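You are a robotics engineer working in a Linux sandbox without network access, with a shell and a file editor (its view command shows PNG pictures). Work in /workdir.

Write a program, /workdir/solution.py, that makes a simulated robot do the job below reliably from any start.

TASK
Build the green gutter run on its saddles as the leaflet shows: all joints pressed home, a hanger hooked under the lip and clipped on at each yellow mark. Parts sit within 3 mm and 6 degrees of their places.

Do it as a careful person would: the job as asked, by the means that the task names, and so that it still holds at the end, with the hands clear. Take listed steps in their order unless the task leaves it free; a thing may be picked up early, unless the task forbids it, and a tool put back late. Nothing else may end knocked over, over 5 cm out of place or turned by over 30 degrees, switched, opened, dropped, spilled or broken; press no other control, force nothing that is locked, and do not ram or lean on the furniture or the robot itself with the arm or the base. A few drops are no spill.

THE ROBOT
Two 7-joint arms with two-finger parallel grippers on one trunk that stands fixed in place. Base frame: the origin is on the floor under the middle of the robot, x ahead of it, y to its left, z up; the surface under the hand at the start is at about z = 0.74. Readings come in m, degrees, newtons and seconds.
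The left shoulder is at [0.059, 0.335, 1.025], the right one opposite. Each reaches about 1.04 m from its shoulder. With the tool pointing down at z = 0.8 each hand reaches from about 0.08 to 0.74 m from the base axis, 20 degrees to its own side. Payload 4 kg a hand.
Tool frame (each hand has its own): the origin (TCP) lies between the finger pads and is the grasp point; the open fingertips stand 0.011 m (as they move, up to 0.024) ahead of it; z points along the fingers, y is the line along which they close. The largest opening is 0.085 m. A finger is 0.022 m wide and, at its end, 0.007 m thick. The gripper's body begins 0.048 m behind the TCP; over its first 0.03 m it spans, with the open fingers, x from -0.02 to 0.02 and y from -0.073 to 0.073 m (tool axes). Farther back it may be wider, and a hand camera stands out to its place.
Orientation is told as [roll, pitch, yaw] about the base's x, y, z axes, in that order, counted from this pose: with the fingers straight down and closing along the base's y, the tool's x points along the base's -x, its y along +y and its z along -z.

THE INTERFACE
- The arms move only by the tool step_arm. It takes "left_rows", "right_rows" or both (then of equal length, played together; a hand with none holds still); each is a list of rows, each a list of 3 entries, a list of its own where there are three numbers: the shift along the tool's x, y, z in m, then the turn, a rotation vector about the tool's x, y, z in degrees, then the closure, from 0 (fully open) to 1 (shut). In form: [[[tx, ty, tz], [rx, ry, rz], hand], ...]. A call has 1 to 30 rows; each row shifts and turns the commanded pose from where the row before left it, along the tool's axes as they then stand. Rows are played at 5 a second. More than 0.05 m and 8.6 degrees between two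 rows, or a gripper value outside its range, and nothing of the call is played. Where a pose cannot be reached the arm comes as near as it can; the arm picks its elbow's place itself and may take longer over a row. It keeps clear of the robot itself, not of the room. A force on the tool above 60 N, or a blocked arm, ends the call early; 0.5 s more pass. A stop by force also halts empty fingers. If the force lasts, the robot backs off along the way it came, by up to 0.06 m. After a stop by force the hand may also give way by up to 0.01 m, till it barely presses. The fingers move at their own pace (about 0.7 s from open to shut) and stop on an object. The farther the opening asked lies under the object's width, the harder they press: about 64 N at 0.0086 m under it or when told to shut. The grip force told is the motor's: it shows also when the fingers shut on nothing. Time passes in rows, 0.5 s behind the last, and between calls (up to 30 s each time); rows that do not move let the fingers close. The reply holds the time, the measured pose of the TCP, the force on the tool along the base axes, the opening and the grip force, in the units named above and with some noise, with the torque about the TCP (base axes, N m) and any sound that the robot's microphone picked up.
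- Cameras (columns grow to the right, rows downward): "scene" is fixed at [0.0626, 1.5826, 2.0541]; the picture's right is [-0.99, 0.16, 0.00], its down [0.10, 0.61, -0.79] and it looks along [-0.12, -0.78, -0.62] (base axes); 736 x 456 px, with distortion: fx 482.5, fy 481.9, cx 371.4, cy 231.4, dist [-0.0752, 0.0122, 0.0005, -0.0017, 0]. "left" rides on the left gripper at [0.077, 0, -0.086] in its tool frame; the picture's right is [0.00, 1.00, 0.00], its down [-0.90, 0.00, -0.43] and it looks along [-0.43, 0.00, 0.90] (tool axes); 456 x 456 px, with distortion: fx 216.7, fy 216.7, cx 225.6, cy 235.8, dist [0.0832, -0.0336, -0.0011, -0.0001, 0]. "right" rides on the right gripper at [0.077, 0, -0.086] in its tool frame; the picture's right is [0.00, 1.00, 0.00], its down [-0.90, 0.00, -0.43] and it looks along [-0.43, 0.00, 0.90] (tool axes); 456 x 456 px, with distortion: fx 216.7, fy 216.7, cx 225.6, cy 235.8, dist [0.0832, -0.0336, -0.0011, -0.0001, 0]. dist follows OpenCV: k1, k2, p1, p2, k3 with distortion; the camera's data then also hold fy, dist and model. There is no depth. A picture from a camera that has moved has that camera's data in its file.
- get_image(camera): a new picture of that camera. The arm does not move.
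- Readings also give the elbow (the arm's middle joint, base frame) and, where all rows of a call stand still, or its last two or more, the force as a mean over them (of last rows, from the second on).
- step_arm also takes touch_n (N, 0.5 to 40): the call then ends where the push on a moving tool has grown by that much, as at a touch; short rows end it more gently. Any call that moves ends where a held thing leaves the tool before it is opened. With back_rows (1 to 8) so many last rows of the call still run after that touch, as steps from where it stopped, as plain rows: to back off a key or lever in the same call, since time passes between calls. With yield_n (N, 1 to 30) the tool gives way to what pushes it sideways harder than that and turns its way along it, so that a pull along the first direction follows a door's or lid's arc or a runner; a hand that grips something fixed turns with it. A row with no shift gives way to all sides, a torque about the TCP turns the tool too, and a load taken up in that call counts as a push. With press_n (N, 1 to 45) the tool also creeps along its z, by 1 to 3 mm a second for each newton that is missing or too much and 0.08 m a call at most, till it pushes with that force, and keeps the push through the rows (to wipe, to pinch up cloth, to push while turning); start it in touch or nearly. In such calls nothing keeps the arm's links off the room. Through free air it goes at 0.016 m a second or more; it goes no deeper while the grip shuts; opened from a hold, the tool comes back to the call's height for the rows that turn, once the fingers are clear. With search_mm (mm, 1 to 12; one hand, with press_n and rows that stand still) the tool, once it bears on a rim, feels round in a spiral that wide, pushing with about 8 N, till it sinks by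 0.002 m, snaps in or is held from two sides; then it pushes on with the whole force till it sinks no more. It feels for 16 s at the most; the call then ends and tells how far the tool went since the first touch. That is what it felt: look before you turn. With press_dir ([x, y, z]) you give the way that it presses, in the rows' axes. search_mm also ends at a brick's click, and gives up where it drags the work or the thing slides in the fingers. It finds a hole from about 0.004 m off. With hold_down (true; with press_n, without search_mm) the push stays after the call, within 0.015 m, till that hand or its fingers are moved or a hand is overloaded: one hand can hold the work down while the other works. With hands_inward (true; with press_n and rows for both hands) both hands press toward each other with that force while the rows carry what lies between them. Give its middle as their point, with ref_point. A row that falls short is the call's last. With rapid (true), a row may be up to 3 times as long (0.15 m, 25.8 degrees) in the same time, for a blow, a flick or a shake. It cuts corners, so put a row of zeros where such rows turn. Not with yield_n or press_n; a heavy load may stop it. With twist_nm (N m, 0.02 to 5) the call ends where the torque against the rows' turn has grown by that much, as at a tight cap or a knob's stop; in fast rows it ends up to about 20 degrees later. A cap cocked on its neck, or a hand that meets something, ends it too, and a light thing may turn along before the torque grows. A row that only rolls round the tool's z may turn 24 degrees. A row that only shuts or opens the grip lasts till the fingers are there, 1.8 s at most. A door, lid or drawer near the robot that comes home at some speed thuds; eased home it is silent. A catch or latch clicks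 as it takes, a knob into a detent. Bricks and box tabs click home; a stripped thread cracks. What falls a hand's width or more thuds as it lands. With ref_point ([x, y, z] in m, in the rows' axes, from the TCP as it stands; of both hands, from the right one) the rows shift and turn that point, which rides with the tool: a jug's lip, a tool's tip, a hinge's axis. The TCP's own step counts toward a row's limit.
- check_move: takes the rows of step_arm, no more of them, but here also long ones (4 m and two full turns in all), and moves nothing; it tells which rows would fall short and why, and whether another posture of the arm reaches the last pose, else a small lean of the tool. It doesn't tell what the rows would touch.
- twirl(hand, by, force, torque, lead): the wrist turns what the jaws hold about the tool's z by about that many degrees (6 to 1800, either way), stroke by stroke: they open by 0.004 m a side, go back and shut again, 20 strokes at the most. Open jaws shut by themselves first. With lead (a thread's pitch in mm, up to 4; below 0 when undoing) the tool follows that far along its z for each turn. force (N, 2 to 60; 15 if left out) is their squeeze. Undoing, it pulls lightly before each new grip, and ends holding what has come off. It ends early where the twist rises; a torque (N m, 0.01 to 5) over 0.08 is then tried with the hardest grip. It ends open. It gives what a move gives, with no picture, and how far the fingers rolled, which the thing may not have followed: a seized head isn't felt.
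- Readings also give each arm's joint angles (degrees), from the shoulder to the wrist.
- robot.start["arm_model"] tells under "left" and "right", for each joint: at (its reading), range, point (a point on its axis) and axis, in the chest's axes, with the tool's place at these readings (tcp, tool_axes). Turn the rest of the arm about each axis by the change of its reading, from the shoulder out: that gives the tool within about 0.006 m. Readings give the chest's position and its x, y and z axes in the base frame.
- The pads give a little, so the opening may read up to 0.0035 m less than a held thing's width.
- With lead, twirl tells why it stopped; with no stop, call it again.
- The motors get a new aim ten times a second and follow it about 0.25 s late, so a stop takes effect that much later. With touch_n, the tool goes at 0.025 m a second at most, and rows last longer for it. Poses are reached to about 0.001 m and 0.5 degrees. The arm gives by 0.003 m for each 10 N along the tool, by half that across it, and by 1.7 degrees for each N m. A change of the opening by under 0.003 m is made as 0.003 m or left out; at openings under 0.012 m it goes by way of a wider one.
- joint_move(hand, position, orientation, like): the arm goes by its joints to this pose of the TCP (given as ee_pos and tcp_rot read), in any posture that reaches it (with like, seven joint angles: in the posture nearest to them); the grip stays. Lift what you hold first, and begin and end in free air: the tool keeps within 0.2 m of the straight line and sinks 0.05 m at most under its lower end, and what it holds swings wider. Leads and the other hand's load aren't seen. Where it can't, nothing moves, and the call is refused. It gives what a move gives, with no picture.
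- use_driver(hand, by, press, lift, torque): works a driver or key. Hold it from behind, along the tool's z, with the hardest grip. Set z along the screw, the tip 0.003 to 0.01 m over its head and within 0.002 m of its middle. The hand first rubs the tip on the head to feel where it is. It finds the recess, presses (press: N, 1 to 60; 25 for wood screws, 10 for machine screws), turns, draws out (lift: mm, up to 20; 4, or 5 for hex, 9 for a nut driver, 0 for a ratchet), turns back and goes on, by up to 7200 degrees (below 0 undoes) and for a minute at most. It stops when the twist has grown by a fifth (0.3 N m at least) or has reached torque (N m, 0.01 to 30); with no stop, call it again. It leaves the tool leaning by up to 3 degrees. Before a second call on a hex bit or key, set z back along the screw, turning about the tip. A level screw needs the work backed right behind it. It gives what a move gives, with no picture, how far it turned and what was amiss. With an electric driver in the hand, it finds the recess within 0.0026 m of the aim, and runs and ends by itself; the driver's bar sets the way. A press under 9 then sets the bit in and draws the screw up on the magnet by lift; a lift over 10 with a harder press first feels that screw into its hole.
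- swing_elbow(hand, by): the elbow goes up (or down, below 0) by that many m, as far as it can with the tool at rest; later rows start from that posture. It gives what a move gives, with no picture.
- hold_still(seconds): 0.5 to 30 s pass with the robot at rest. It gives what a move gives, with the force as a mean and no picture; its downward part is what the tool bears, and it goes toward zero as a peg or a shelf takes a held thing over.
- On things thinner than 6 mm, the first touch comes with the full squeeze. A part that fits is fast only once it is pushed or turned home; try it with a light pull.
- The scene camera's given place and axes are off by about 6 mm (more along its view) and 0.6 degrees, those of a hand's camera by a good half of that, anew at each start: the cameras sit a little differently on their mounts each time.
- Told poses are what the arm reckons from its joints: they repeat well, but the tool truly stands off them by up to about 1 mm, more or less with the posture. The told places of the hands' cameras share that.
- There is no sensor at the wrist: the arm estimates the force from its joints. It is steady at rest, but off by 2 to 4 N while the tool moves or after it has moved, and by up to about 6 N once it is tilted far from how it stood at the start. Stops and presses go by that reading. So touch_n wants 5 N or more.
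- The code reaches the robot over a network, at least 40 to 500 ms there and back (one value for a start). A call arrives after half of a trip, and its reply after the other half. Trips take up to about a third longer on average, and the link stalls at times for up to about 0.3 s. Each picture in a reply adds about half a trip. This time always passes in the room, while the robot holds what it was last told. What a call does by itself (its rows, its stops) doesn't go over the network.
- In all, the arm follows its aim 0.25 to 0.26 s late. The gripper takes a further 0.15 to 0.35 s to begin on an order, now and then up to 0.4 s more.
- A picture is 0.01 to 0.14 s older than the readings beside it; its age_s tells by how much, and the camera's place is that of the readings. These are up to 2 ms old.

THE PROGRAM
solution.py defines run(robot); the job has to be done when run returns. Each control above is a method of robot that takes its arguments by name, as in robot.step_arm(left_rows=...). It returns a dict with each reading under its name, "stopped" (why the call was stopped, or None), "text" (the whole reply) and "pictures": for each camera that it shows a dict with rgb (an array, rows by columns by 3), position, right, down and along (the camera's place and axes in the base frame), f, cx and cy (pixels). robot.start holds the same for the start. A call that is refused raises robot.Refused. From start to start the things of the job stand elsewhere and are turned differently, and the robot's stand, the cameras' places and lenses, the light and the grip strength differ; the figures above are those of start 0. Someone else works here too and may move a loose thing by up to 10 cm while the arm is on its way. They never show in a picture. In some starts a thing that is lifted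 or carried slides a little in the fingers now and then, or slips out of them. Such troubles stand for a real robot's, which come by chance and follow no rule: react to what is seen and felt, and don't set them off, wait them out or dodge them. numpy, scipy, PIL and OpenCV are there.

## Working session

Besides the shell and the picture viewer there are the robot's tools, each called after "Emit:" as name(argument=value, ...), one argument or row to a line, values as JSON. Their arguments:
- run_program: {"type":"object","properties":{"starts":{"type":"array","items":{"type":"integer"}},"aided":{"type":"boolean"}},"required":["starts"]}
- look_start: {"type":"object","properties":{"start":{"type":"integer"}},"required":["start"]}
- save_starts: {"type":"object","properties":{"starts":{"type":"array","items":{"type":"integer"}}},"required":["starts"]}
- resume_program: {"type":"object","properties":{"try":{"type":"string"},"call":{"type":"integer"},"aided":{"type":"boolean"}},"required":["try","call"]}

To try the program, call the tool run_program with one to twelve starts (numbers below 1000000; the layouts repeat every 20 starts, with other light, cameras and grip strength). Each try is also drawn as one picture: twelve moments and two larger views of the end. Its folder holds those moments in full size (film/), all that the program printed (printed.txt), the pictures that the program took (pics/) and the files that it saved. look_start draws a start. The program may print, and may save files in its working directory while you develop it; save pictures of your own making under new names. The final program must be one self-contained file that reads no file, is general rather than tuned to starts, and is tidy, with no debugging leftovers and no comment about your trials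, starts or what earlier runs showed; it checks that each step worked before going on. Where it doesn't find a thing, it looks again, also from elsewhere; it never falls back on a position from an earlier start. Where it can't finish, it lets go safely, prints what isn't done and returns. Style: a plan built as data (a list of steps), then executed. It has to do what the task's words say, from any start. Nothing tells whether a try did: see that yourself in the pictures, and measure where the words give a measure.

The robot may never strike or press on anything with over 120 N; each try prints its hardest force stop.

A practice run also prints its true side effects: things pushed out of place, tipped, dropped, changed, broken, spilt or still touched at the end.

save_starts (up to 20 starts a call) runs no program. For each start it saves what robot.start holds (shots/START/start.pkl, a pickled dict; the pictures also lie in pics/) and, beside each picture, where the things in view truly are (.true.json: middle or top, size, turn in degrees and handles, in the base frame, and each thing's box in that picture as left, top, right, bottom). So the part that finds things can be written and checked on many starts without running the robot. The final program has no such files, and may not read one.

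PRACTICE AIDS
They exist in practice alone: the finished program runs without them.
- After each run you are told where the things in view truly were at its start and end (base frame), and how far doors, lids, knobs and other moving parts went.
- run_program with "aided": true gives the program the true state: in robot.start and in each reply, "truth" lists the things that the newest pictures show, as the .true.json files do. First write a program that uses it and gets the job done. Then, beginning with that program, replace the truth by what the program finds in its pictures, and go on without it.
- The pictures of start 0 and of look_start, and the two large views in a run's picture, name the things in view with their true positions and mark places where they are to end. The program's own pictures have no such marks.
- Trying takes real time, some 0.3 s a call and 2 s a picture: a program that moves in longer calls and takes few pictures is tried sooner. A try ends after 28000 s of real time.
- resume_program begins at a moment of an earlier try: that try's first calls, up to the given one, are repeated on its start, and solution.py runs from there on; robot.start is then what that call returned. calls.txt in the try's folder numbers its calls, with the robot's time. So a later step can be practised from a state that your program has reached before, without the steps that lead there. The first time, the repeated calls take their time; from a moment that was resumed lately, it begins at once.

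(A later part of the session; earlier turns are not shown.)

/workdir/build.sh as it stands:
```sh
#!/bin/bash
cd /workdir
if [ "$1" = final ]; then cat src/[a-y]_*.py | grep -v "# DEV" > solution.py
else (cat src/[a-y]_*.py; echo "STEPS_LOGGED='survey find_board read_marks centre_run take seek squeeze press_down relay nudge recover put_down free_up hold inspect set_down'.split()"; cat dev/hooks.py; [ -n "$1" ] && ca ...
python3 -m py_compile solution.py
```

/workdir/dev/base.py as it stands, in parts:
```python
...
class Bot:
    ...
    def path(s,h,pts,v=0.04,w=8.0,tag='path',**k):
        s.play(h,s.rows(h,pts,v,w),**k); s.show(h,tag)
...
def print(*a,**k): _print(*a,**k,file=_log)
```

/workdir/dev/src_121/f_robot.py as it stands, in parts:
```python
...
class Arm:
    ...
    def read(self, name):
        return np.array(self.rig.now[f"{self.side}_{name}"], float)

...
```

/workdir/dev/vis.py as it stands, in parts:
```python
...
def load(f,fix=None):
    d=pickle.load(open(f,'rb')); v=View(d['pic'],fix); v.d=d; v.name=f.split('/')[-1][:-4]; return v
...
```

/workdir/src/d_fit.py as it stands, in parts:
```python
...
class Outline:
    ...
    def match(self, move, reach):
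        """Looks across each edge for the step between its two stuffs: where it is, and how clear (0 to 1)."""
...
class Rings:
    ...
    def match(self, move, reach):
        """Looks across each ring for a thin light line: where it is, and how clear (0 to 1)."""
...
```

Emit:
run_program(
  starts=[524,525,526,527,528,529],
)

```text
start 524: the program ran to its end; ended at 864 s after 452 calls; force stops 0; side effects: none; picture: runs/121_start524/film.png
truly, at the start (base frame, m): long green gutter middle [0.62, 0.1, 0.833], turned -90.0 degrees; hidden hanger middle [0.457, 0.09, 0.773], turned -90.0 degrees; hidden hanger middle [0.457, 0.015, 0.773], turned -90.0 degrees; hidden hanger middle [0.457, -0.06, 0.773], turned -90.0 degrees; wire leaf strainer middle [0.628, 0.438, 0.789], turned 115.0 degrees; green slip joiner middle [0.457, -0.156, 0.799], turned 0.0 degrees; short green gutter middle [0.457, -0.33, 0.797], turned 0.0 degrees; green left-hand end cap middle [0.622, 0.368, 0.8], turned -180.0 degrees; green right-hand end cap middle [0.622, -0.365, 0.8], turned 0.0 degrees; drop outlet middle [0.481, 0.173, 0.768], turned 11.0 degrees; gutter kit board middle [0.55, 0.0, 0.768], turned -90.0 degrees
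truly, at the end (base frame, m): long green gutter middle [0.621, 0.101, 0.833], turned -90.0 degrees; hidden hanger middle [0.623, 0.215, 0.871], turned -90.0 degrees; hidden hanger middle [0.624, 0.025, 0.871], turned -90.0 degrees; hidden hanger middle [0.624, -0.164, 0.87], turned -90.0 degrees; wire leaf strainer middle [0.642, 0.122, 0.81], turned -151.0 degrees; green slip joiner middle [0.621, -0.061, 0.831], turned 0.0 degrees; short green gutter middle [0.621, -0.157, 0.833], turned 0.0 degrees; green left-hand end cap middle [0.62, 0.256, 0.831], turned -180.0 degrees; green right-hand end cap middle [0.621, -0.247, 0.831], turned 0.0 degrees; drop outlet middle [0.642, 0.121, 0.777], turned 12.0 degrees; clip middle [0.687, 0.216, 0.872], turned to -3.9 degrees (shut -6.0, open 25.0); clip middle [0.688, -0.164, 0.871], turned to -1.5 degrees (shut -6.0, open 25.0); clip middle [0.687, 0.025, 0.872], turned to -3.9 degrees (shut -6.0, open 25.0); gutter kit board middle [0.55, 0.0, 0.768], turned -90.0 degrees; orange crew t-shirt middle [0.883, -0.302, 0.784], its own corners (two of the hem, then the upper outer ends) [[0.977, -0.294, 0.743], [0.873, -0.321, 0.742], [0.964, -0.173, 0.752], [0.952, -0.362, 0.741]], the middle of its top edge [0.773, -0.27, 0.744], 12% lying open; gutter leaflet middle [0.949, 0.145, 0.873], turned -107.0 degrees
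truly, parts that move: clip turns from -6 (shut) to 25 (open) degrees: -6 at the start, -6 to -6 on the way, -6 at the end; clip turns from -6 (shut) to 25 (open) degrees: -6 at the start, -6 to -6 on the way, -6 at the end; clip turns from -6 (shut) to 25 (open) degrees: -6 at the start, -6 to -6 on the way, -6 at the end; clip turns from -6 (shut) to 25 (open) degrees: -6 at the start, -6 to 1.3 on the way, -1.5 at the end; clip turns from -6 (shut) to 25 (open) degrees: -6 at the start, -6 to -6 on the way, -6 at the end; clip turns from -6 (shut) to 25 (open) degrees: -6 at the start, -6 to -6 on the way, -6 at the end; clip turns from -6 (shut) to 25 (open) degrees: -6 at the start, -6 to -6 on the way, -6 at the end; clip turns from -6 (shut) to 25 (open) degrees: -6 at the start, -6 to -6 on the way, -6 at the end
set the strainer into the outlet: the strainer has slipped out of the hand
the gutter run is built

start 525: the program ran to its end; ended at 846 s after 490 calls; force stops 0; side effects: none; picture: runs/121_start525/film.png
truly, at the start (base frame, m): long green gutter middle [0.62, 0.15, 0.833], turned -90.0 degrees; hidden hanger middle [0.475, 0.124, 0.773], turned -95.0 degrees; hidden hanger middle [0.457, 0.065, 0.773], turned -90.0 degrees; hidden hanger middle [0.457, -0.01, 0.773], turned -90.0 degrees; wire leaf strainer middle [0.48, 0.457, 0.789], turned 102.0 degrees; green slip joiner middle [0.457, -0.106, 0.799], turned 0.0 degrees; short green gutter middle [0.457, -0.28, 0.797], turned 0.0 degrees; green left-hand end cap middle [0.622, 0.418, 0.8], turned -180.0 degrees; green right-hand end cap middle [0.622, -0.315, 0.8], turned 0.0 degrees; drop outlet middle [0.461, 0.305, 0.768], turned -46.0 degrees; gutter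 kit board middle [0.55, 0.05, 0.768], turned -90.0 degrees
truly, at the end (base frame, m): long green gutter middle [0.62, 0.148, 0.833], turned -90.0 degrees; hidden hanger middle [0.623, 0.074, 0.871], turned -90.0 degrees; hidden hanger middle [0.623, 0.262, 0.871], turned -90.0 degrees; hidden hanger middle [0.623, -0.116, 0.87], turned -90.0 degrees; wire leaf strainer middle [0.64, 0.168, 0.81], turned 127.0 degrees; green slip joiner middle [0.62, -0.013, 0.831], turned 0.0 degrees; short green gutter middle [0.62, -0.109, 0.833], turned 0.0 degrees; green left-hand end cap middle [0.62, 0.304, 0.831], turned -180.0 degrees; green right-hand end cap middle [0.62, -0.2, 0.831], turned 0.0 degrees; drop outlet middle [0.642, 0.168, 0.777], turned -45.0 degrees; clip middle [0.686, 0.262, 0.872], turned to -3.9 degrees (shut -6.0, open 25.0); clip middle [0.687, -0.116, 0.871], turned to -1.5 degrees (shut -6.0, open 25.0); clip middle [0.687, 0.074, 0.872], turned to -3.9 degrees (shut -6.0, open 25.0); gutter kit board middle [0.55, 0.05, 0.768], turned -90.0 degrees; orange crew t-shirt middle [0.883, -0.252, 0.784], its own corners (two of the hem, then the upper outer ends) [[0.977, -0.244, 0.743], [0.873, -0.271, 0.742], [0.964, -0.123, 0.752], [0.952, -0.312, 0.741]], the middle of its top edge [0.773, -0.22, 0.744], 12% lying open; gutter leaflet middle [0.978, 0.191, 0.873], turned -97.0 degrees
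truly, parts that move: clip turns from -6 (shut) to 25 (open) degrees: -6 at the start, -6 to -6 on the way, -6 at the end; clip turns from -6 (shut) to 25 (open) degrees: -6 at the start, -6 to -6 on the way, -6 at the end; clip turns from -6 (shut) to 25 (open) degrees: -6 at the start, -6 to -6 on the way, -6 at the end; clip turns from -6 (shut) to 25 (open) degrees: -6 at the start, -6 to 1.4 on the way, -1.5 at the end; clip turns from -6 (shut) to 25 (open) degrees: -6 at the start, -6 to -6 on the way, -6 at the end; clip turns from -6 (shut) to 25 (open) degrees: -6 at the start, -6 to -6 on the way, -6 at the end; clip turns from -6 (shut) to 25 (open) degrees: -6 at the start, -6 to -6 on the way, -6 at the end; clip turns from -6 (shut) to 25 (open) degrees: -3.8 at the start, -3.8 to -3.8 on the way, -3.8 at the end
set the strainer into the outlet: the fingers missed the strainer
set the strainer into the outlet: the strainer has slipped out of the hand
the gutter run is built

start 526: the program ran to its end; ended at 969 s after 527 calls; force stops 0; side effects: none; picture: runs/121_start526/film.png
truly, at the start (base frame, m): long green gutter middle [0.57, 0.1, 0.833], turned -90.0 degrees; hidden hanger middle [0.423, 0.09, 0.773], turned -131.0 degrees; hidden hanger middle [0.407, 0.015, 0.773], turned -90.0 degrees; hidden hanger middle [0.407, -0.06, 0.773], turned -90.0 degrees; wire leaf strainer middle [0.334, 0.194, 0.789], turned 83.0 degrees; green slip joiner middle [0.407, -0.156, 0.799], turned 0.0 degrees; short green gutter middle [0.407, -0.33, 0.797], turned 0.0 degrees; green left-hand end cap middle [0.572, 0.368, 0.8], turned -180.0 degrees; green right-hand end cap middle [0.572, -0.365, 0.8], turned 0.0 degrees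; drop outlet middle [0.466, 0.181, 0.768], turned 90.0 degrees; clip middle [0.471, 0.048, 0.774], turned to -6.0 degrees (shut -6.0, open 25.0); gutter kit board middle [0.5, 0.0, 0.768], turned -90.0 degrees
truly, at the end (base frame, m): long green gutter middle [0.57, 0.101, 0.833], turned -90.0 degrees; hidden hanger middle [0.573, 0.214, 0.871], turned -90.0 degrees; hidden hanger middle [0.573, 0.026, 0.871], turned -90.0 degrees; hidden hanger middle [0.573, -0.163, 0.87], turned -90.0 degrees; wire leaf strainer middle [0.591, 0.122, 0.81], turned 80.0 degrees; green slip joiner middle [0.571, -0.061, 0.831], turned 0.0 degrees; short green gutter middle [0.571, -0.157, 0.833], turned 0.0 degrees; green left-hand end cap middle [0.57, 0.256, 0.831], turned -180.0 degrees; green right-hand end cap middle [0.571, -0.247, 0.831], turned 0.0 degrees; drop outlet middle [0.592, 0.121, 0.777], turned 95.0 degrees; clip middle [0.637, 0.214, 0.872], turned to -3.9 degrees (shut -6.0, open 25.0); clip middle [0.637, -0.163, 0.871], turned to -1.5 degrees (shut -6.0, open 25.0); clip middle [0.637, 0.026, 0.872], turned to -3.9 degrees (shut -6.0, open 25.0); gutter kit board middle [0.5, 0.0, 0.768], turned -90.0 degrees; gutter leaflet middle [0.834, 0.169, 0.873], turned -80.0 degrees; orange crew t-shirt middle [0.833, -0.302, 0.784], its own corners (two of the hem, then the upper outer ends) [[0.927, -0.294, 0.743], [0.823, -0.321, 0.742], [0.914, -0.173, 0.752], [0.902, -0.362, 0.741]], the middle of its top edge [0.723, -0.27, 0.744], 12% lying open
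truly, parts that move: clip turns from -6 (shut) to 25 (open) degrees: -6 at the start, -6 to -1.2 on the way, -1.5 at the end; clip turns from -6 (shut) to 25 (open) degrees: -6 at the start, -6 to -6 on the way, -6 at the end; clip turns from -6 (shut) to 25 (open) degrees: -6 at the start, -6 to -6 on the way, -6 at the end; clip turns from -6 (shut) to 25 (open) degrees: -6 at the start, -6 to -6 on the way, -6 at the end; clip turns from -6 (shut) to 25 (open) degrees: -6 at the start, -6 to -6 on the way, -6 at the end; clip turns from -6 (shut) to 25 (open) degrees: -6 at the start, -6 to -6 on the way, -6 at the end; clip turns from -6 (shut) to 25 (open) degrees: -6 at the start, -6 to -6 on the way, -6 at the end; clip turns from -6 (shut) to 25 (open) degrees: -6 at the start, -6 to -6 on the way, -6 at the end
set the strainer into the outlet: the strainer has slipped out of the hand
set the strainer into the outlet: the strainer has slipped out of the hand
the gutter run is built

start 527: the program ran to its end; ended at 1009 s after 571 calls; force stops 0; side effects: none; picture: runs/121_start527/film.png
truly, at the start (base frame, m): long green gutter middle [0.52, 0.25, 0.833], turned -90.0 degrees; hidden hanger middle [0.357, 0.24, 0.773], turned -90.0 degrees; hidden hanger middle [0.357, 0.165, 0.773], turned -90.0 degrees; hidden hanger middle [0.357, 0.09, 0.773], turned -90.0 degrees; wire leaf strainer middle [0.346, 0.547, 0.789], turned 92.0 degrees; green slip joiner middle [0.357, -0.006, 0.799], turned 0.0 degrees; short green gutter middle [0.357, -0.18, 0.797], turned 0.0 degrees; green left-hand end cap middle [0.522, 0.518, 0.8], turned -180.0 degrees; green right-hand end cap middle [0.522, -0.215, 0.8], turned 0.0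 degrees; drop outlet middle [0.354, 0.314, 0.768], turned 157.0 degrees; gutter kit board middle [0.45, 0.15, 0.768], turned -90.0 degrees
truly, at the end (base frame, m): long green gutter middle [0.521, 0.247, 0.833], turned -90.0 degrees; hidden hanger middle [0.524, 0.362, 0.871], turned -90.0 degrees; hidden hanger middle [0.524, 0.171, 0.871], turned -90.0 degrees; hidden hanger middle [0.524, -0.018, 0.87], turned -90.0 degrees; wire leaf strainer middle [0.542, 0.268, 0.81], turned 133.0 degrees; green slip joiner middle [0.521, 0.085, 0.831], turned 0.0 degrees; short green gutter middle [0.521, -0.011, 0.833], turned 0.0 degrees; green left-hand end cap middle [0.521, 0.402, 0.831], turned -180.0 degrees; green right-hand end cap middle [0.521, -0.101, 0.831], turned 0.0 degrees; drop outlet middle [0.542, 0.267, 0.777], turned 114.0 degrees; clip middle [0.587, 0.362, 0.872], turned to -3.9 degrees (shut -6.0, open 25.0); clip middle [0.587, -0.018, 0.871], turned to -1.5 degrees (shut -6.0, open 25.0); clip middle [0.587, 0.171, 0.872], turned to -3.9 degrees (shut -6.0, open 25.0); gutter kit board middle [0.45, 0.147, 0.768], turned -90.0 degrees; orange crew t-shirt middle [0.783, -0.152, 0.784], its own corners (two of the hem, then the upper outer ends) [[0.877, -0.144, 0.743], [0.773, -0.171, 0.742], [0.864, -0.023, 0.752], [0.852, -0.212, 0.741]], the middle of its top edge [0.673, -0.12, 0.744], 12% lying open; gutter leaflet middle [0.871, 0.326, 0.873], turned -101.0 degrees
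truly, parts that move: clip turns from -6 (shut) to 25 (open) degrees: -6 at the start, -6 to -6 on the way, -6 at the end; clip turns from -6 (shut) to 25 (open) degrees: -6 at the start, -6 to -6 on the way, -6 at the end; clip turns from -6 (shut) to 25 (open) degrees: -6 at the start, -6 to -6 on the way, -6 at the end; clip turns from -6 (shut) to 25 (open) degrees: -6 at the start, -6 to 2.2 on the way, -1.5 at the end; clip turns from -6 (shut) to 25 (open) degrees: -6 at the start, -6 to -6 on the way, -6 at the end; clip turns from -6 (shut) to 25 (open) degrees: -6 at the start, -6 to -6 on the way, -6 at the end; clip turns from -6 (shut) to 25 (open) degrees: -6 at the start, -6 to -6 on the way, -6 at the end; clip turns from -6 (shut) to 25 (open) degrees: -6 at the start, -6 to -6 on the way, -6 at the end
press the joiner onto the long gutter: a joint has come apart
set the strainer into the outlet: the strainer has slipped out of the hand
the gutter run is built

start 528: the program ran to its end; ended at 868 s after 440 calls; force stops 0; side effects: none; picture: runs/121_start528/film.png
truly, at the start (base frame, m): long green gutter middle [0.62, 0.05, 0.833], turned -90.0 degrees; hidden hanger middle [0.457, 0.04, 0.773], turned -90.0 degrees; hidden hanger middle [0.457, -0.035, 0.773], turned -90.0 degrees; hidden hanger middle [0.457, -0.11, 0.773], turned -90.0 degrees; wire leaf strainer middle [0.407, 0.221, 0.789], turned 11.0 degrees; green slip joiner middle [0.457, -0.206, 0.799], turned 0.0 degrees; short green gutter middle [0.457, -0.38, 0.797], turned 0.0 degrees; green left-hand end cap middle [0.622, 0.318, 0.8], turned -180.0 degrees; green right-hand end cap middle [0.622, -0.415, 0.8], turned 0.0 degrees; drop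 outlet middle [0.414, 0.117, 0.768], turned -32.0 degrees
truly, at the end (base frame, m): long green gutter middle [0.621, 0.05, 0.833], turned -90.0 degrees; hidden hanger middle [0.624, 0.164, 0.871], turned -90.0 degrees; hidden hanger middle [0.624, -0.023, 0.871], turned -90.0 degrees; hidden hanger middle [0.624, -0.215, 0.87], turned -90.0 degrees; wire leaf strainer middle [0.644, 0.071, 0.81], turned 15.0 degrees; green slip joiner middle [0.622, -0.111, 0.831], turned 0.0 degrees; short green gutter middle [0.622, -0.208, 0.833], turned 0.0 degrees; green left-hand end cap middle [0.621, 0.205, 0.831], turned -180.0 degrees; green right-hand end cap middle [0.622, -0.298, 0.831], turned 0.0 degrees; drop outlet middle [0.643, 0.07, 0.777], turned -34.0 degrees; clip middle [0.687, 0.164, 0.872], turned to -3.9 degrees (shut -6.0, open 25.0); clip middle [0.688, -0.215, 0.871], turned to -1.5 degrees (shut -6.0, open 25.0); clip middle [0.688, -0.023, 0.872], turned to -3.9 degrees (shut -6.0, open 25.0); gutter kit board middle [0.55, -0.05, 0.768], turned -90.0 degrees; orange crew t-shirt middle [0.883, -0.352, 0.784], its own corners (two of the hem, then the upper outer ends) [[0.977, -0.344, 0.743], [0.873, -0.371, 0.742], [0.964, -0.223, 0.752], [0.952, -0.412, 0.741]], the middle of its top edge [0.773, -0.32, 0.744], 12% lying open; gutter leaflet middle [0.927, 0.175, 0.873], turned -74.0 degrees
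truly, parts that move: clip turns from -6 (shut) to 25 (open) degrees: -6 at the start, -6 to -6 on the way, -6 at the end; clip turns from -6 (shut) to 25 (open) degrees: -6 at the start, -6 to -6 on the way, -6 at the end; clip turns from -6 (shut) to 25 (open) degrees: -6 at the start, -6 to -6 on the way, -6 at the end; clip turns from -6 (shut) to 25 (open) degrees: -6 at the start, -6 to 1.4 on the way, -1.5 at the end; clip turns from -6 (shut) to 25 (open) degrees: -6 at the start, -6 to -6 on the way, -6 at the end; clip turns from -6 (shut) to 25 (open) degrees: -6 at the start, -6 to -6 on the way, -6 at the end; clip turns from -6 (shut) to 25 (open) degrees: -6 at the start, -6 to -6 on the way, -6 at the end; clip turns from -6 (shut) to 25 (open) degrees: -6 at the start, -6 to -6 on the way, -6 at the end
the gutter run is built

start 529: the program ran to its end; ended at 1831 s after 1064 calls; force stops 0; side effects: none; picture: runs/121_start529/film.png
truly, at the start (base frame, m): long green gutter middle [0.621, 0.2, 0.833], turned -90.0 degrees; hidden hanger middle [0.457, 0.19, 0.773], turned -90.0 degrees; hidden hanger middle [0.457, 0.115, 0.773], turned -90.0 degrees; hidden hanger middle [0.457, 0.04, 0.773], turned -90.0 degrees; wire leaf strainer middle [0.623, 0.521, 0.789], turned -8.0 degrees; green slip joiner middle [0.457, -0.056, 0.799], turned 0.0 degrees; short green gutter middle [0.457, -0.23, 0.797], turned 0.0 degrees; green left-hand end cap middle [0.622, 0.467, 0.8], turned -180.0 degrees; green right-hand end cap middle [0.622, -0.265, 0.8], turned 0.0 degrees; drop outlet middle [0.511, 0.254, 0.768], turned 170.0 degrees; gutter kit board middle [0.55, 0.1, 0.768], turned -90.0 degrees
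truly, at the end (base frame, m): long green gutter middle [0.581, 0.202, 0.833], turned -96.0 degrees; hidden hanger middle [0.595, 0.316, 0.871], turned -96.0 degrees; hidden hanger middle [0.577, 0.126, 0.871], turned -96.0 degrees; hidden hanger middle [0.558, -0.063, 0.87], turned -96.0 degrees; wire leaf strainer middle [0.606, 0.22, 0.81], turned 79.0 degrees; green slip joiner middle [0.566, 0.042, 0.831], turned -6.0 degrees; short green gutter middle [0.557, -0.054, 0.833], turned -6.0 degrees; green left-hand end cap middle [0.596, 0.357, 0.831], turned 174.0 degrees; green right-hand end cap middle [0.548, -0.144, 0.831], turned -6.0 degrees; drop outlet middle [0.605, 0.22, 0.777], turned 166.0 degrees; clip middle [0.622, -0.069, 0.871], turned to -1.8 degrees (shut -6.0, open 25.0); clip middle [0.659, 0.31, 0.872], turned to -3.9 degrees (shut -6.0, open 25.0); clip middle [0.64, 0.12, 0.872], turned to -3.9 degrees (shut -6.0, open 25.0); gutter leaflet middle [0.89, 0.303, 0.873], turned -81.0 degrees; gutter kit board middle [0.501, 0.108, 0.768], turned -95.0 degrees; orange crew t-shirt middle [0.883, -0.203, 0.784], its own corners (two of the hem, then the upper outer ends) [[0.977, -0.195, 0.743], [0.873, -0.222, 0.742], [0.964, -0.074, 0.752], [0.952, -0.262, 0.741]], the middle of its top edge [0.773, -0.171, 0.744], 12% lying open
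truly, parts that move: clip turns from -6 (shut) to 25 (open) degrees: -6 at the start, -6 to -6 on the way, -6 at the end; clip turns from -6 (shut) to 25 (open) degrees: -6 at the start, -6 to -6 on the way, -6 at the end; clip turns from -6 (shut) to 25 (open) degrees: -6 at the start, -6 to -6 on the way, -6 at the end; clip turns from -6 (shut) to 25 (open) degrees: -6 at the start, -6 to 2.5 on the way, -1.8 at the end; clip turns from -6 (shut) to 25 (open) degrees: -6 at the start, -6 to -6 on the way, -6 at the end; clip turns from -6 (shut) to 25 (open) degrees: -6 at the start, -6 to -6 on the way, -6 at the end; clip turns from -6 (shut) to 25 (open) degrees: -6 at the start, -6 to -6 on the way, -6 at the end; clip turns from -6 (shut) to 25 (open) degrees: -6 at the start, -6 to -6 on the way, -6 at the end
set the strainer into the outlet: the strainer has slipped out of the hand
set the run in its place on the saddles: the run does not come to lie in its place
set the run in its place on the saddles: the run does not come to lie in its place
set the run in its place on the saddles: the run does not come to lie in its place
set the run in its place on the saddles: the run does not come to lie in its place
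set the run in its place on the saddles: the run does not come to lie in its place
not done: set the run in its place on the saddles
```

```bash
cd /workdir; ls runs/121_start529 runs/121_start529/film; ls runs/121_start529/pics | wc -l; wc -l runs/121_start529/calls.txt; sed -n '1,3p;500,506p' runs/121_start529/calls.txt | cut -c1-220
```

```text
runs/121_start529:
calls.txt
film
film.png
pics
printed.txt
solution.py

runs/121_start529/film:
00_0s.png
01_92s.png
02_153s.png
03_215s.png
04_297s.png
05_456s.png
06_632s.png
07_960s.png
08_1125s.png
09_1319s.png
10_1622s.png
11_1831s.png
400
1064 runs/121_start529/calls.txt
1 8.6 s joint_move
2 17.1 s joint_move
3 19.1 s step_arm
500 851.6 s step_arm
501 854.3 s step_arm
502 855.7 s step_arm
503 857.1 s step_arm
504 858.3 s step_arm
505 859.5 s step_arm
506 860.7 s step_arm
```

View /workdir/runs/121_start529/film.png

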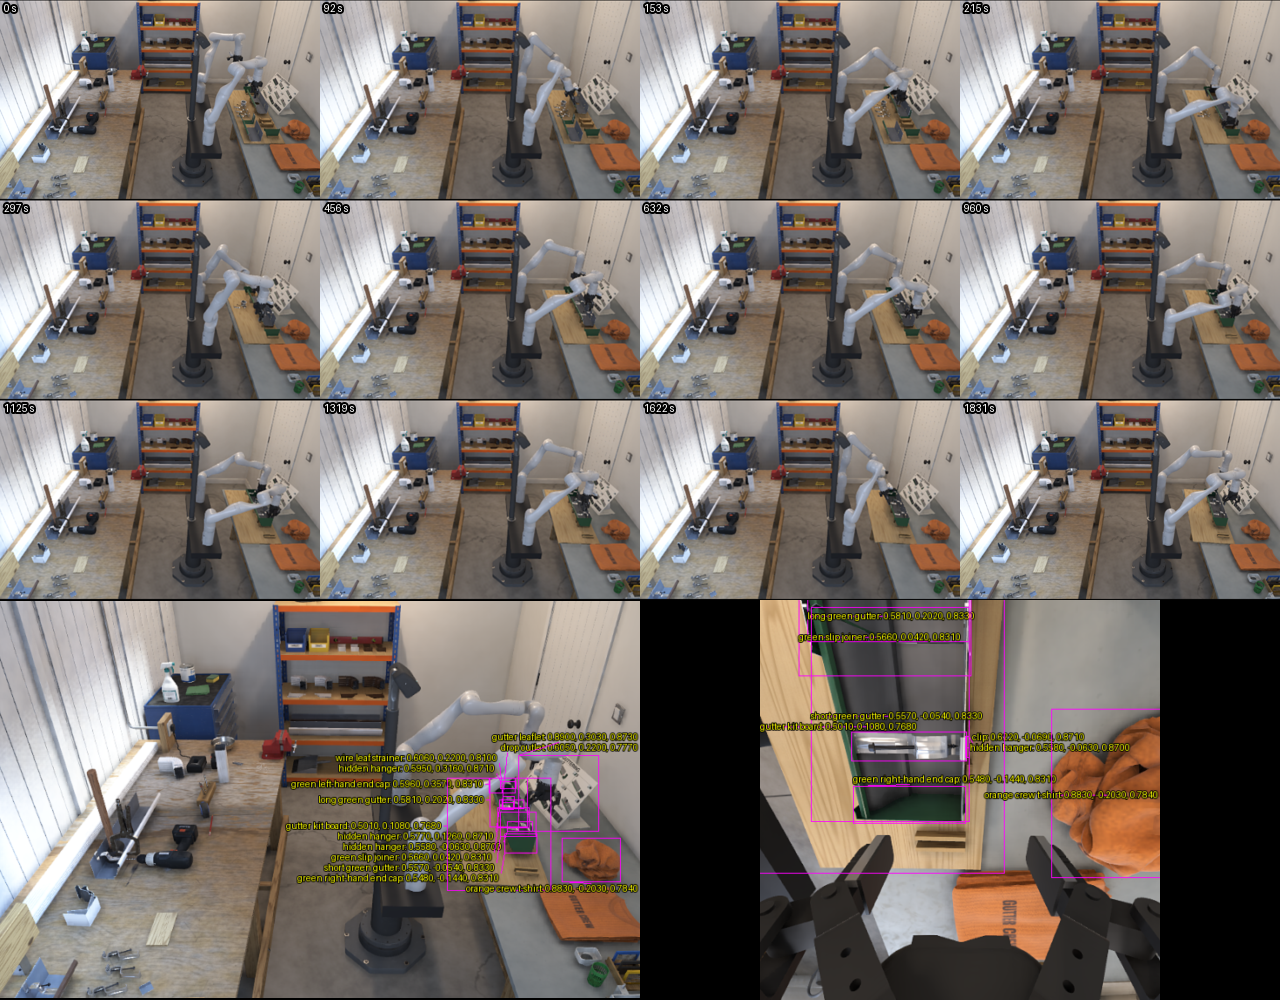

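```bash
cd /workdir; ./build.sh
```

```text
(no output)
```

Emit:
run_program(
  starts=[529],
  aided=true,
)

```text
start 529: the program ran to its end; ended at 1711 s after 997 calls; force stops 0; side effects: none; picture: runs/122_start529/film.png
truly, at the start (base frame, m): long green gutter middle [0.621, 0.2, 0.833], turned -90.0 degrees; hidden hanger middle [0.457, 0.19, 0.773], turned -90.0 degrees; hidden hanger middle [0.457, 0.115, 0.773], turned -90.0 degrees; hidden hanger middle [0.457, 0.04, 0.773], turned -90.0 degrees; wire leaf strainer middle [0.623, 0.521, 0.789], turned -8.0 degrees; green slip joiner middle [0.457, -0.056, 0.799], turned 0.0 degrees; short green gutter middle [0.457, -0.23, 0.797], turned 0.0 degrees; green left-hand end cap middle [0.622, 0.467, 0.8], turned -180.0 degrees; green right-hand end cap middle [0.622, -0.265, 0.8], turned 0.0 degrees; drop outlet middle [0.511, 0.254, 0.768], turned 170.0 degrees; gutter kit board middle [0.55, 0.1, 0.768], turned -90.0 degrees
truly, at the end (base frame, m): long green gutter middle [0.572, 0.202, 0.833], turned -97.0 degrees; hidden hanger middle [0.588, 0.315, 0.871], turned -97.0 degrees; hidden hanger middle [0.566, 0.126, 0.871], turned -97.0 degrees; hidden hanger middle [0.545, -0.062, 0.87], turned -97.0 degrees; wire leaf strainer middle [0.597, 0.22, 0.81], turned 69.0 degrees; green slip joiner middle [0.554, 0.042, 0.831], turned -7.0 degrees; short green gutter middle [0.543, -0.054, 0.833], turned -7.0 degrees; green left-hand end cap middle [0.59, 0.356, 0.831], turned 173.0 degrees; green right-hand end cap middle [0.533, -0.144, 0.831], turned -7.0 degrees; drop outlet middle [0.596, 0.219, 0.777], turned 166.0 degrees; clip middle [0.608, -0.069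, 0.871], turned to -1.8 degrees (shut -6.0, open 25.0); clip middle [0.651, 0.308, 0.872], turned to -3.9 degrees (shut -6.0, open 25.0); clip middle [0.629, 0.118, 0.872], turned to -3.9 degrees (shut -6.0, open 25.0); gutter leaflet middle [0.89, 0.303, 0.873], turned -81.0 degrees; gutter kit board middle [0.491, 0.11, 0.768], turned -97.0 degrees; orange crew t-shirt middle [0.883, -0.203, 0.784], its own corners (two of the hem, then the upper outer ends) [[0.977, -0.195, 0.743], [0.873, -0.222, 0.742], [0.964, -0.074, 0.752], [0.952, -0.262, 0.741]], the middle of its top edge [0.773, -0.171, 0.744], 12% lying open
truly, parts that move: clip turns from -6 (shut) to 25 (open) degrees: -6 at the start, -6 to -6 on the way, -6 at the end; clip turns from -6 (shut) to 25 (open) degrees: -6 at the start, -6 to -6 on the way, -6 at the end; clip turns from -6 (shut) to 25 (open) degrees: -6 at the start, -6 to -6 on the way, -6 at the end; clip turns from -6 (shut) to 25 (open) degrees: -6 at the start, -6 to 2.3 on the way, -1.7 at the end; clip turns from -6 (shut) to 25 (open) degrees: -6 at the start, -6 to -6 on the way, -6 at the end; clip turns from -6 (shut) to 25 (open) degrees: -6 at the start, -6 to -6 on the way, -6 at the end; clip turns from -6 (shut) to 25 (open) degrees: -6 at the start, -6 to -6 on the way, -6 at the end; clip turns from -6 (shut) to 25 (open) degrees: -6 at the start, -6 to -6 on the way, -6 at the end
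set the run in its place on the saddles: the run does not come to lie in its place
set the run in its place on the saddles: the run does not come to lie in its place
set the run in its place on the saddles: the run does not come to lie in its place
set the run in its place on the saddles: the run does not come to lie in its place
set the run in its place on the saddles: the run does not come to lie in its place
not done: set the run in its place on the saddles
```

```bash
cd /workdir; R=122_start529; grep -n "^===" runs/$R/log.txt | cut -c1-90 | head -14; grep -n "fit.* board \|fit.* run " runs/$R/log.txt | grep -B0 -A1 " board " | grep -v "^--" | cut -c1-170 | sed 's/  */ /g' | head -44
```

```text
1:=== find the board and the parts (state 0)
50:=== press the joiner onto the long gutter (state 29)
98:=== press the short gutter into the joiner (state 67)
148:=== find the yellow marks (state 106)
154:=== hook and clip on hanger 1 (state 108)
212:=== hook and clip on hanger 2 (state 148)
279:=== hook and clip on hanger 3 (state 195)
342:=== press the outlet into its hole (state 238)
399:=== set the strainer into the outlet (state 279)
437:=== press on the left cap (state 304)
476:=== press on the right cap (state 335)
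516:=== see that each hanger sits at its mark (state 367)
563:=== set the run in its place on the saddles (state 389)
743:=== set the run in its place on the saddles (state 511)
29: fit 0.62 n2107 board [ -70.2 -101.1 -20.4] [-0. -0. 0.4] moved[ 0.6 0.4 -0. ] 
47: fit 0.70 n912 board [ -69.9 -101.6 -20.4] [-0. -0. 0.3] moved[ 0.2 -0.5 -0. ] 
397: fit 0.71 n911 board [ -69.8 -101.4 -20.4] [-0. -0. 0.3] moved[ 0.2 0.2 -0. ] 
524: fit 0.70 n841 board [ -70. -101.8 -20.4] [-0. -0. 0.3] moved[-0.3 -0.4 -0. ] 
572: fit 0.70 n905 board [ -69.9 -102.4 -20.4] [-0. -0. 0.4] moved[ 0.2 -0.6 -0. ] 
611: fit 0.68 n904 board [ -72.1 -102.3 -20.4] [-0. -0. 0.1] moved[-2.3 0.2 -0. ] 
650: fit 0.71 n904 board [ -73.2 -102.2 -20.4] [-0. -0. -0.] moved[-1.1 0.1 -0. ] 
689: fit 0.72 n902 board [ -74.9 -102. -20.4] [-0. -0. -0.2] moved[-1.6 0.2 -0. ] 
735: fit 0.70 n905 board [ -77.6 -102.1 -20.4] [-0. -0. -0.5] moved[-2.7 -0. -0. ] 
752: fit 0.76 n904 board [ -77.6 -101.9 -20.4] [-0. -0. -0.5] moved[ 0. 0.2 -0. ] 
791: fit 0.73 n905 board [ -81. -101.8 -20.4] [-0. -0. -0.8] moved[-3.4 0.1 -0. ] 
825: fit 0.72 n905 board [ -84.8 -101.1 -20.4] [-0. 0. -1.2] moved[-3.8 0.7 -0. ] 
858: fit 0.74 n903 board [ -88.3 -101.3 -20.4] [-0. 0. -1.6] moved[-3.5 -0.2 -0. ] 
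903: fit 0.66 n905 board [ -90.9 -101.3 -20.4] [-0. 0. -1.8] moved[-2.6 0. -0. ] 
920: fit 0.72 n909 board [ -90.8 -101.2 -20.4] [-0. 0. -1.8] moved[ 0.1 0.1 -0. ] 
958: fit 0.74 n906 board [ -94.2 -100.7 -20.4] [-0. 0. -2.2] moved[-3.4 0.4 -0. ] 
997: fit 0.73 n905 board [ -95.3 -100.7 -20.4] [-0. 0. -2.3] moved[-1.2 0. -0. ] 
1030: fit 0.74 n907 board [-99.4 -99.2 -20.4] [-0. 0. -2.8] moved[-4.1 1.5 -0. ] 
1075: fit 0.71 n907 board [-102.4 -98.4 -20.4] [-0. 0. -3.1] moved[-3. 0.8 -0. ] 
1092: fit 0.75 n904 board [-102.5 -98.3 -20.4] [-0. 0. -3.1] moved[-0.1 0.2 -0. ] 
1131: fit 0.74 n905 board [-106.3 -96.7 -20.4] [-0. 0. -3.6] moved[-3.8 1.6 -0. ] 
1171: fit 0.73 n908 board [-108.6 -96.4 -20.4] [-0. 0. -3.8] moved[-2.3 0.2 -0. ] 
1209: fit 0.73 n909 board [-111.3 -95.7 -20.4] [-0. 0. -4.1] moved[-2.7 0.7 -0. ] 
1257: fit 0.73 n907 board [-115.5 -95.2 -20.4] [-0. 0. -4.6] moved[-4.2 0.5 -0. ] 
1274: fit 0.74 n907 board [-115.8 -95.1 -20.4] [-0. 0. -4.6] moved[-0.3 0.1 -0. ] 
1308: fit 0.73 n909 board [-119.3 -94.6 -20.4] [-0. 0. -5.] moved[-3.5 0.5 -0. ] 
1347: fit 0.73 n912 board [-122.3 -94.3 -20.4] [-0. 0. -5.3] moved[-3. 0.3 -0. ] 
1381: fit 0.73 n914 board [-126. -93.3 -20.4] [-0. 0. -5.7] moved[-3.7 1. -0. ] 
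```

```bash
cd /workdir; R=122_start529; sed -n '20,49p' runs/$R/log.txt | grep "fit\|marks" | sed 's/  */ /g' | cut -c1-200; echo ...; sed -n '563,615p' runs/$R/log.txt | grep -v " look " | sed 's/  */ /g;s/\[ /[/g' | cut -c1-190
```

```text
 fit 0.62 n3424 long gutter [-0.1 -0.9 43.9] [-0. -0. 0.3] moved[-3.2 2.9 -0. ] err[-1.1 -0.9 -1.1] y-90.0 t0
 fit 0.62 n2107 board [ -70.2 -101.1 -20.4] [-0. -0. 0.4] moved[ 0.6 0.4 -0. ] 
 fit 0.68 n1323 long gutter [-0.5 -1.1 43.9] [-0. -0. 0.1] moved[-0.4 -0.1 0. ] err[-1.5 -1.1 -1.1] y-90.0 t0
 fit 0.53 n275 left cap [ 0.3 265.5 10.3] [-1.2 -0. 0. ] moved[ 0.3 -1.1 0.1] err[-1.7 -1.5 -1.7] y-180.0 t92
 fit 0.71 n259 right cap [ 3.5 -467.2 9.9] [-3.1 -0.2 -0. ] moved[-1.3 -0.8 -0.3] err[ 1.5 -2.2 -2.1] y0.0 t90
 fit 0.70 n912 board [ -69.9 -101.6 -20.4] [-0. -0. 0.3] moved[ 0.2 -0.5 -0. ] 
 fit 0.76 n952 long gutter [-0.2 -0.9 43.9] [-0. -0. -0.1] moved[-0.1 0.2 -0. ] err[-1.2 -0.9 -1.1] y-90.0 t0
marks [-76.2 114.8] level 751.1302519579344 [array([-2.9, 1.5, 3.9, -0. , -0. , -0. ]), array([-0.7, 2.1, 0.1, -0. , -0. , -0. ])]
...
=== set the run in its place on the saddles (state 389)
--- centre_run [] real 906
--- inspect [] real 906
#390 [656] L[-116.7 149.1 167.1][-0.2 -24.8 180. ] F[1 -1 -2] w85.1 d0.7 R[-114.5 -201.4 166.2][-0.2 -24.9 179.9] F[1 -1 2] w85.1 d1.0 
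#393 [659] L[-33.3 58.5 199.6][0.2 0.1 180. ] F[0 0 -1] w85.1 d0.9 R[-31.5 -341.2 199.4][0.2 -0.1 180.3] F[0 -1 0] w85.1 d0.9 
 fit 0.70 n905 board [-69.9 -102.4 -20.4] [-0. -0. 0.4] moved[0.2 -0.6 -0. ] 
 fit 0.46 n1053 long gutter [3.2 -5.2 43.9] [-0. -0. 0.5] moved[3.4 1.3 -0. ] err[0.2 -1.2 -1.1] y-90.0 t0
 fit 0.46 n1109 long gutter [3.2 -5.5 43.9] [-0. -0. 0.5] moved[3.4 16.1 -0. ] err[0.2 -1.5 -1.1] y-90.0 t0
 fit 0.18 n1078 long gutter [3.3 -35.2 43.9] [-0. -0. 0.6] moved[3.5 1.3 -0. ] err[0.3 -31.2 -1.1] y-90.0 t0
 fit 0.20 n1009 long gutter [3.4 -51. 43.9] [-0. -0. 0.6] moved[3.6 0.5 -0. ] err[0.4 -47. -1.1] y-90.0 t0
 fit 0.42 n1038 long gutter [3.2 -5.1 43.9] [-0. -0. 0.5] moved[3.4 -13.5 -0. ] err[0.2 -1.1 -1.1] y-90.0 t0
 fit 0.53 n1088 long gutter [3. -5.7 43. ] [0.2 0.3 0.5] moved[1.9 0.8 -3.7] err[0. -1.7 -2. ] y-90.0 t0
 fit 0.55 n999 long gutter [2.7 -5.7 42.6] [0.1 0.7 0.5] moved[4.2 0.8 -3.9] err[-0.3 -1.7 -2.4] y-90.0 t0
--- hold ['left'] real 919
#396 [668] L[-33.4 58.6 199.8][0.1 0.1 180. ] F[0 0 -1] w18.5 d0.2 
#397 [671] L[64.4 64.8 114.6][0. -0.2 270.5] F[0 0 -1] w18.5 d0.6 
#398 [672] L[64.2 65.7 116.4][-0. 0.3 270.5] F[0 0 -2] w18.5 d1.0 
#399 [674] L[64.4 64.5 117.4][0. -0.2 270.5] F[0 0 -2] w18.5 d0.7 
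#400 [676] L[64.4 64.9 69. ][0. -0.2 270.5] F[2 1 -3] w18.5 d0.2 
#401 [678] L[64.4 64.9 69.3][-0. -0. 270.1] F[2 1 -2] w2.3 d0.3 
--- hold ['right'] real 932
#402 [679] R[-31.7 -341.7 199.6][0.1 0.1 180.3] F[0 -1 0] w18.2 d0.6 
#403 [683] R[67.5 -315.6 114.4][-0.1 0.1 270.2] F[3 0 2] w18.2 d0.8 
#404 [684] R[67.5 -314.6 116.7][-0. 0.1 270.7] F[3 0 1] w18.2 d0.6 
#405 [687] R[67.8 -315. 69.1][-0.1 0.1 270.7] F[2 1 2] w18.2 d0.1 
#406 [688] R[66.8 -315. 69.1][-0.1 0.1 270.3] F[0 1 2] w2.3 d1.0 
#407 [690] L[62.1 67.9 69.5][-0. -0.1 269.9] F[-2 -2 0] w2.3 d0.8 R[63.5 -312.3 69.4][-0.1 -0.4 269.9] F[8 1 -2] w2.3 d3.2 
#408 [691] L[61.8 67.9 69.9][-0. -0.3 269.9] F[-1 -2 2] w2.3 d0.8 R[63.2 -312.3 69.8][-0.1 -0.6 269.8] F[13 1 -2] w2.3 d3.0 
#409 [693] L[61.7 67.8 69.9][-0. -0.2 269.7] F[-1 -3 4] w2.3 d0.8 R[62.8 -312.1 70. ][-0.1 -0.5 269.7] F[18 1 -2] w2.3 d2.6 
#410 [694] L[61.4 67.4 69.4][-0.1 0.4 269.4] F[-2 -3 3] w2.3 d0.7 R[61. -312.4 70.1][-0.2 0. 269.5] F[19 2 -2] w2.3 d1.3 
#411 [695] L[61.2 67.4 69.4][-0.1 0.2 269.5] F[-1 -4 4] w2.3 d0.7 R[60.6 -312.4 70.1][-0.2 0.1 269.6] F[20 1 -2] w2.3 d1.2 
#412 [697] L[61.6 67.4 69.1][-0.1 0.2 269.5] F[-2 -1 0] w18.2 d0.7 
#413 [699] R[60.7 -311.9 69.3][-0.1 -0.1 269.6] F[2 0 -2] w18.2 d0.4 
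#414 [701] L[60.7 69.8 137.7][-0.1 0.2 269.5] F[-2 -2 1] w18.2 d3.0 
#415 [702] L[60.7 69.7 137.5][-0.1 0.2 269.5] F[-2 -2 1] w85.1 d0.2 
#416 [704] R[55. -309.8 137.2][0.3 1.9 270.1] F[0 1 -3] w18.2 d6.3 
#417 [706] R[55. -309.8 136.9][0.3 1.9 270.1] F[0 1 -3] w85.1 d0.3 
--- inspect [] real 980
#418 [710] L[-116.1 147. 167.9][0.2 -24.9 180. ] F[-3 -3 1] w85.1 d1.4 R[-114.3 -201.6 166.3][-0.2 -25.3 179.8] F[1 0 -1] w85.1 d1.0 
#421 [713] L[-33.4 58.7 200.1][0.1 0.2 180.2] F[-2 -1 0] w85.1 d0.7 R[-31.2 -341.9 199.8][-0. 0.2 180.3] F[2 2 -2] w85.1 d0.5 
 fit 0.68 n904 board [-72.1 -102.3 -20.4] [-0. -0. 0.1] moved[-2.3 0.2 -0. ] 
 fit 0.44 n1065 long gutter [-0.9 -2. 43.9] [-0. -0. 0.2] moved[1.1 -0.3 -0. ] err[0.1 -2. -1.1] y-90.0 t0
 fit 0.43 n1122 long gutter [-0.9 -2.4 43.9] [-0. -0. 0.2] moved[1.2 14.3 -0. ] err[0.1 -2.4 -1.1] y-90.0 t0
 fit 0.17 n1054 long gutter [-1. -28.1 43.9] [-0. -0. 0.3] moved[1.2 3.6 -0. ] err[0. -28.1 -1.1] y-90.0 t0
 fit 0.19 n1053 long gutter [-0.9 -45.7 43.9] [-0. -0. 0.3] moved[1.3 0.9 0. ] err[0.1 -45.7 -1.1] y-90.0 t0
```

```bash
cd /workdir; cat > /tmp/t19.py <<'E'
import glob,pickle,re,os,numpy as np
np.set_printoptions(suppress=True,precision=2,linewidth=170)
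rows=[];homes=[]
for d in sorted(glob.glob('runs/*_start*')):
    if int(d[5:8])<92 or not os.path.exists(d+'/log.txt'): continue
    ss=sorted(glob.glob(d+'/s*.pkl'))
    L=open(d+'/log.txt').read().split('\n')
    if not ss or not L[0].startswith('=== find the board'): continue
    s=pickle.load(open(ss[0],'rb')); H=s['home']; G=s['G']; yaw=np.degrees(np.arctan2(H[1,0],H[0,0])); homes.append([H[0,3],H[1,3],yaw])
    k=next((i for i,l in enumerate(L) if l.startswith('=== set the run in its')),None)
    if k is None: continue
    b=next((i for i in range(k,len(L)) if re.match(r'\s+fit \S+ n\d+ board',L[i])),None)
    if b is None: continue
    def P(l):
        a=re.findall(r'\[([^\]]*)\]',l); return np.array(a[0].split(),float),np.array(a[1].split(),float)
    bm,br=P(L[b]); c=[]; j=b+1
    while re.match(r'\s+fit ',L[j]) and len(c)<5: c.append((float(L[j].split()[1]),*P(L[j]))); j+=1
    _,rm,rr=max(c,key=lambda e:e[0])
    T={}
    for i in range(k,b):
        if ' look ' in L[i]:
            for t in pickle.load(open(f"{d}/v{int(L[i].split()[0][1:]):03d}.pkl",'rb'))['truth'] or []: T[t['name']]=np.array(t['centre'])*1000
    try: tl,ts,tb=T['long green gutter'],T['short green gutter'],T['gutter kit board']; lc,rc=T['green left-hand end cap'],T['green right-hand end cap']
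    except KeyError: continue
    # true lateral offsets at the long and the short gutter's middles; estimated ones in the board's frame
    a=np.radians(br[2]); rel=rm[:2]-bm[:2]; ex=rel[0]*np.cos(a)+rel[1]*np.sin(a)-70.5-0.75; ey=-rel[0]*np.sin(a)+rel[1]*np.cos(a)-100.2; dyaw=np.radians(rr[2]-br[2])
    rows.append([int(d[5:8]),int(d.split('start')[1]),tl[0]-tb[0]-70.3,ts[0]-tb[0]-70.3,tl[1]-tb[1]-100,ex,ex+257*dyaw,ey,H[0,3],H[0,3]+257*np.radians(yaw),H[1,3]])
homes=np.array(homes); print(len(homes),'home mean',homes.mean(0),'sd',homes.std(0),'max',np.abs(homes-homes.mean(0)).max(0))
R=np.array(rows); np.save('/tmp/R.npy',R); print(len(R))
print('true long x, short x, y: mean',R[:,2:5].mean(0),'sd',R[:,2:5].std(0),'min',R[:,2:5].min(0),'max',R[:,2:5].max(0))
e=R[:,5:8]-R[:,2:5]; print('plain   ',e.mean(0),e.std(0),np.abs(e-e.mean(0)).max(0))
e2=e-R[:,8:11]; print('by home ',e2.mean(0),e2.std(0),np.abs(e2-e2.mean(0)).max(0))
e3=e-R[:,[8,8,10]]; print('no yaw  ',e3.mean(0),e3.std(0),np.abs(e3-e3.mean(0)).max(0))
print(R[-1])
E
python3 /tmp/t19.py
```

```text
38 home mean [-0.32 -0.35  0.02] sd [0.25 0.56 0.11] max [0.6  1.53 0.43]
0Traceback (most recent call last):
  File "/tmp/t19.py", line 30, in <module>
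    print('true long x, short x, y: mean',R[:,2:5].mean(0),'sd',R[:,2:5].std(0),'min',R[:,2:5].min(0),'max',R[:,2:5].max(0))
                                          ~^^^^^^^
IndexError: too many indices for array: array is 1-dimensional, but 2 were indexed
```

```bash
cd /workdir; python3 - <<'E'
import pickle
for n in (391,392,394,395):
    print([ (t['name'],t['centre']) for t in pickle.load(open(f'/workdir/runs/122_start529/v{n:03d}.pkl','rb'))['truth'] if 'hanger' not in t['name'] and 'clip' not in t['name']][:9])
E
```

```text
[('long green gutter', [0.623, 0.196, 0.833]), ('wire leaf strainer', [0.645, 0.217, 0.81]), ('green slip joiner', [0.623, 0.035, 0.831]), ('short green gutter', [0.623, -0.061, 0.833]), ('green left-hand end cap', [0.623, 0.352, 0.831]), ('green right-hand end cap', [0.623, -0.151, 0.831]), ('drop outlet', [0.645, 0.216, 0.777]), ('gutter kit board', [0.55, 0.099, 0.768]), ('gutter leaflet', [0.89, 0.303, 0.873])]
[('long green gutter', [0.623, 0.196, 0.833]), ('wire leaf strainer', [0.645, 0.217, 0.81]), ('green slip joiner', [0.623, 0.035, 0.831]), ('short green gutter', [0.623, -0.061, 0.833]), ('green left-hand end cap', [0.623, 0.352, 0.831]), ('green right-hand end cap', [0.623, -0.151, 0.831]), ('drop outlet', [0.645, 0.216, 0.777]), ('gutter kit board', [0.55, 0.099, 0.768]), ('gutter leaflet', [0.89, 0.303, 0.873])]
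[('long green gutter', [0.623, 0.196, 0.833]), ('wire leaf strainer', [0.645, 0.217, 0.81]), ('green slip joiner', [0.623, 0.035, 0.831]), ('short green gutter', [0.623, -0.061, 0.833]), ('green left-hand end cap', [0.623, 0.352, 0.831]), ('green right-hand end cap', [0.623, -0.151, 0.831]), ('drop outlet', [0.645, 0.216, 0.777]), ('gutter kit board', [0.55, 0.099, 0.768]), ('gutter leaflet', [0.89, 0.303, 0.873])]
[('long green gutter', [0.623, 0.196, 0.833]), ('wire leaf strainer', [0.645, 0.217, 0.81]), ('green slip joiner', [0.623, 0.035, 0.831]), ('short green gutter', [0.623, -0.061, 0.833]), ('green left-hand end cap', [0.623, 0.352, 0.831]), ('green right-hand end cap', [0.623, -0.151, 0.831]), ('drop outlet', [0.645, 0.216, 0.777]), ('gutter kit board', [0.55, 0.099, 0.768]), ('gutter leaflet', [0.89, 0.303, 0.873])]
```

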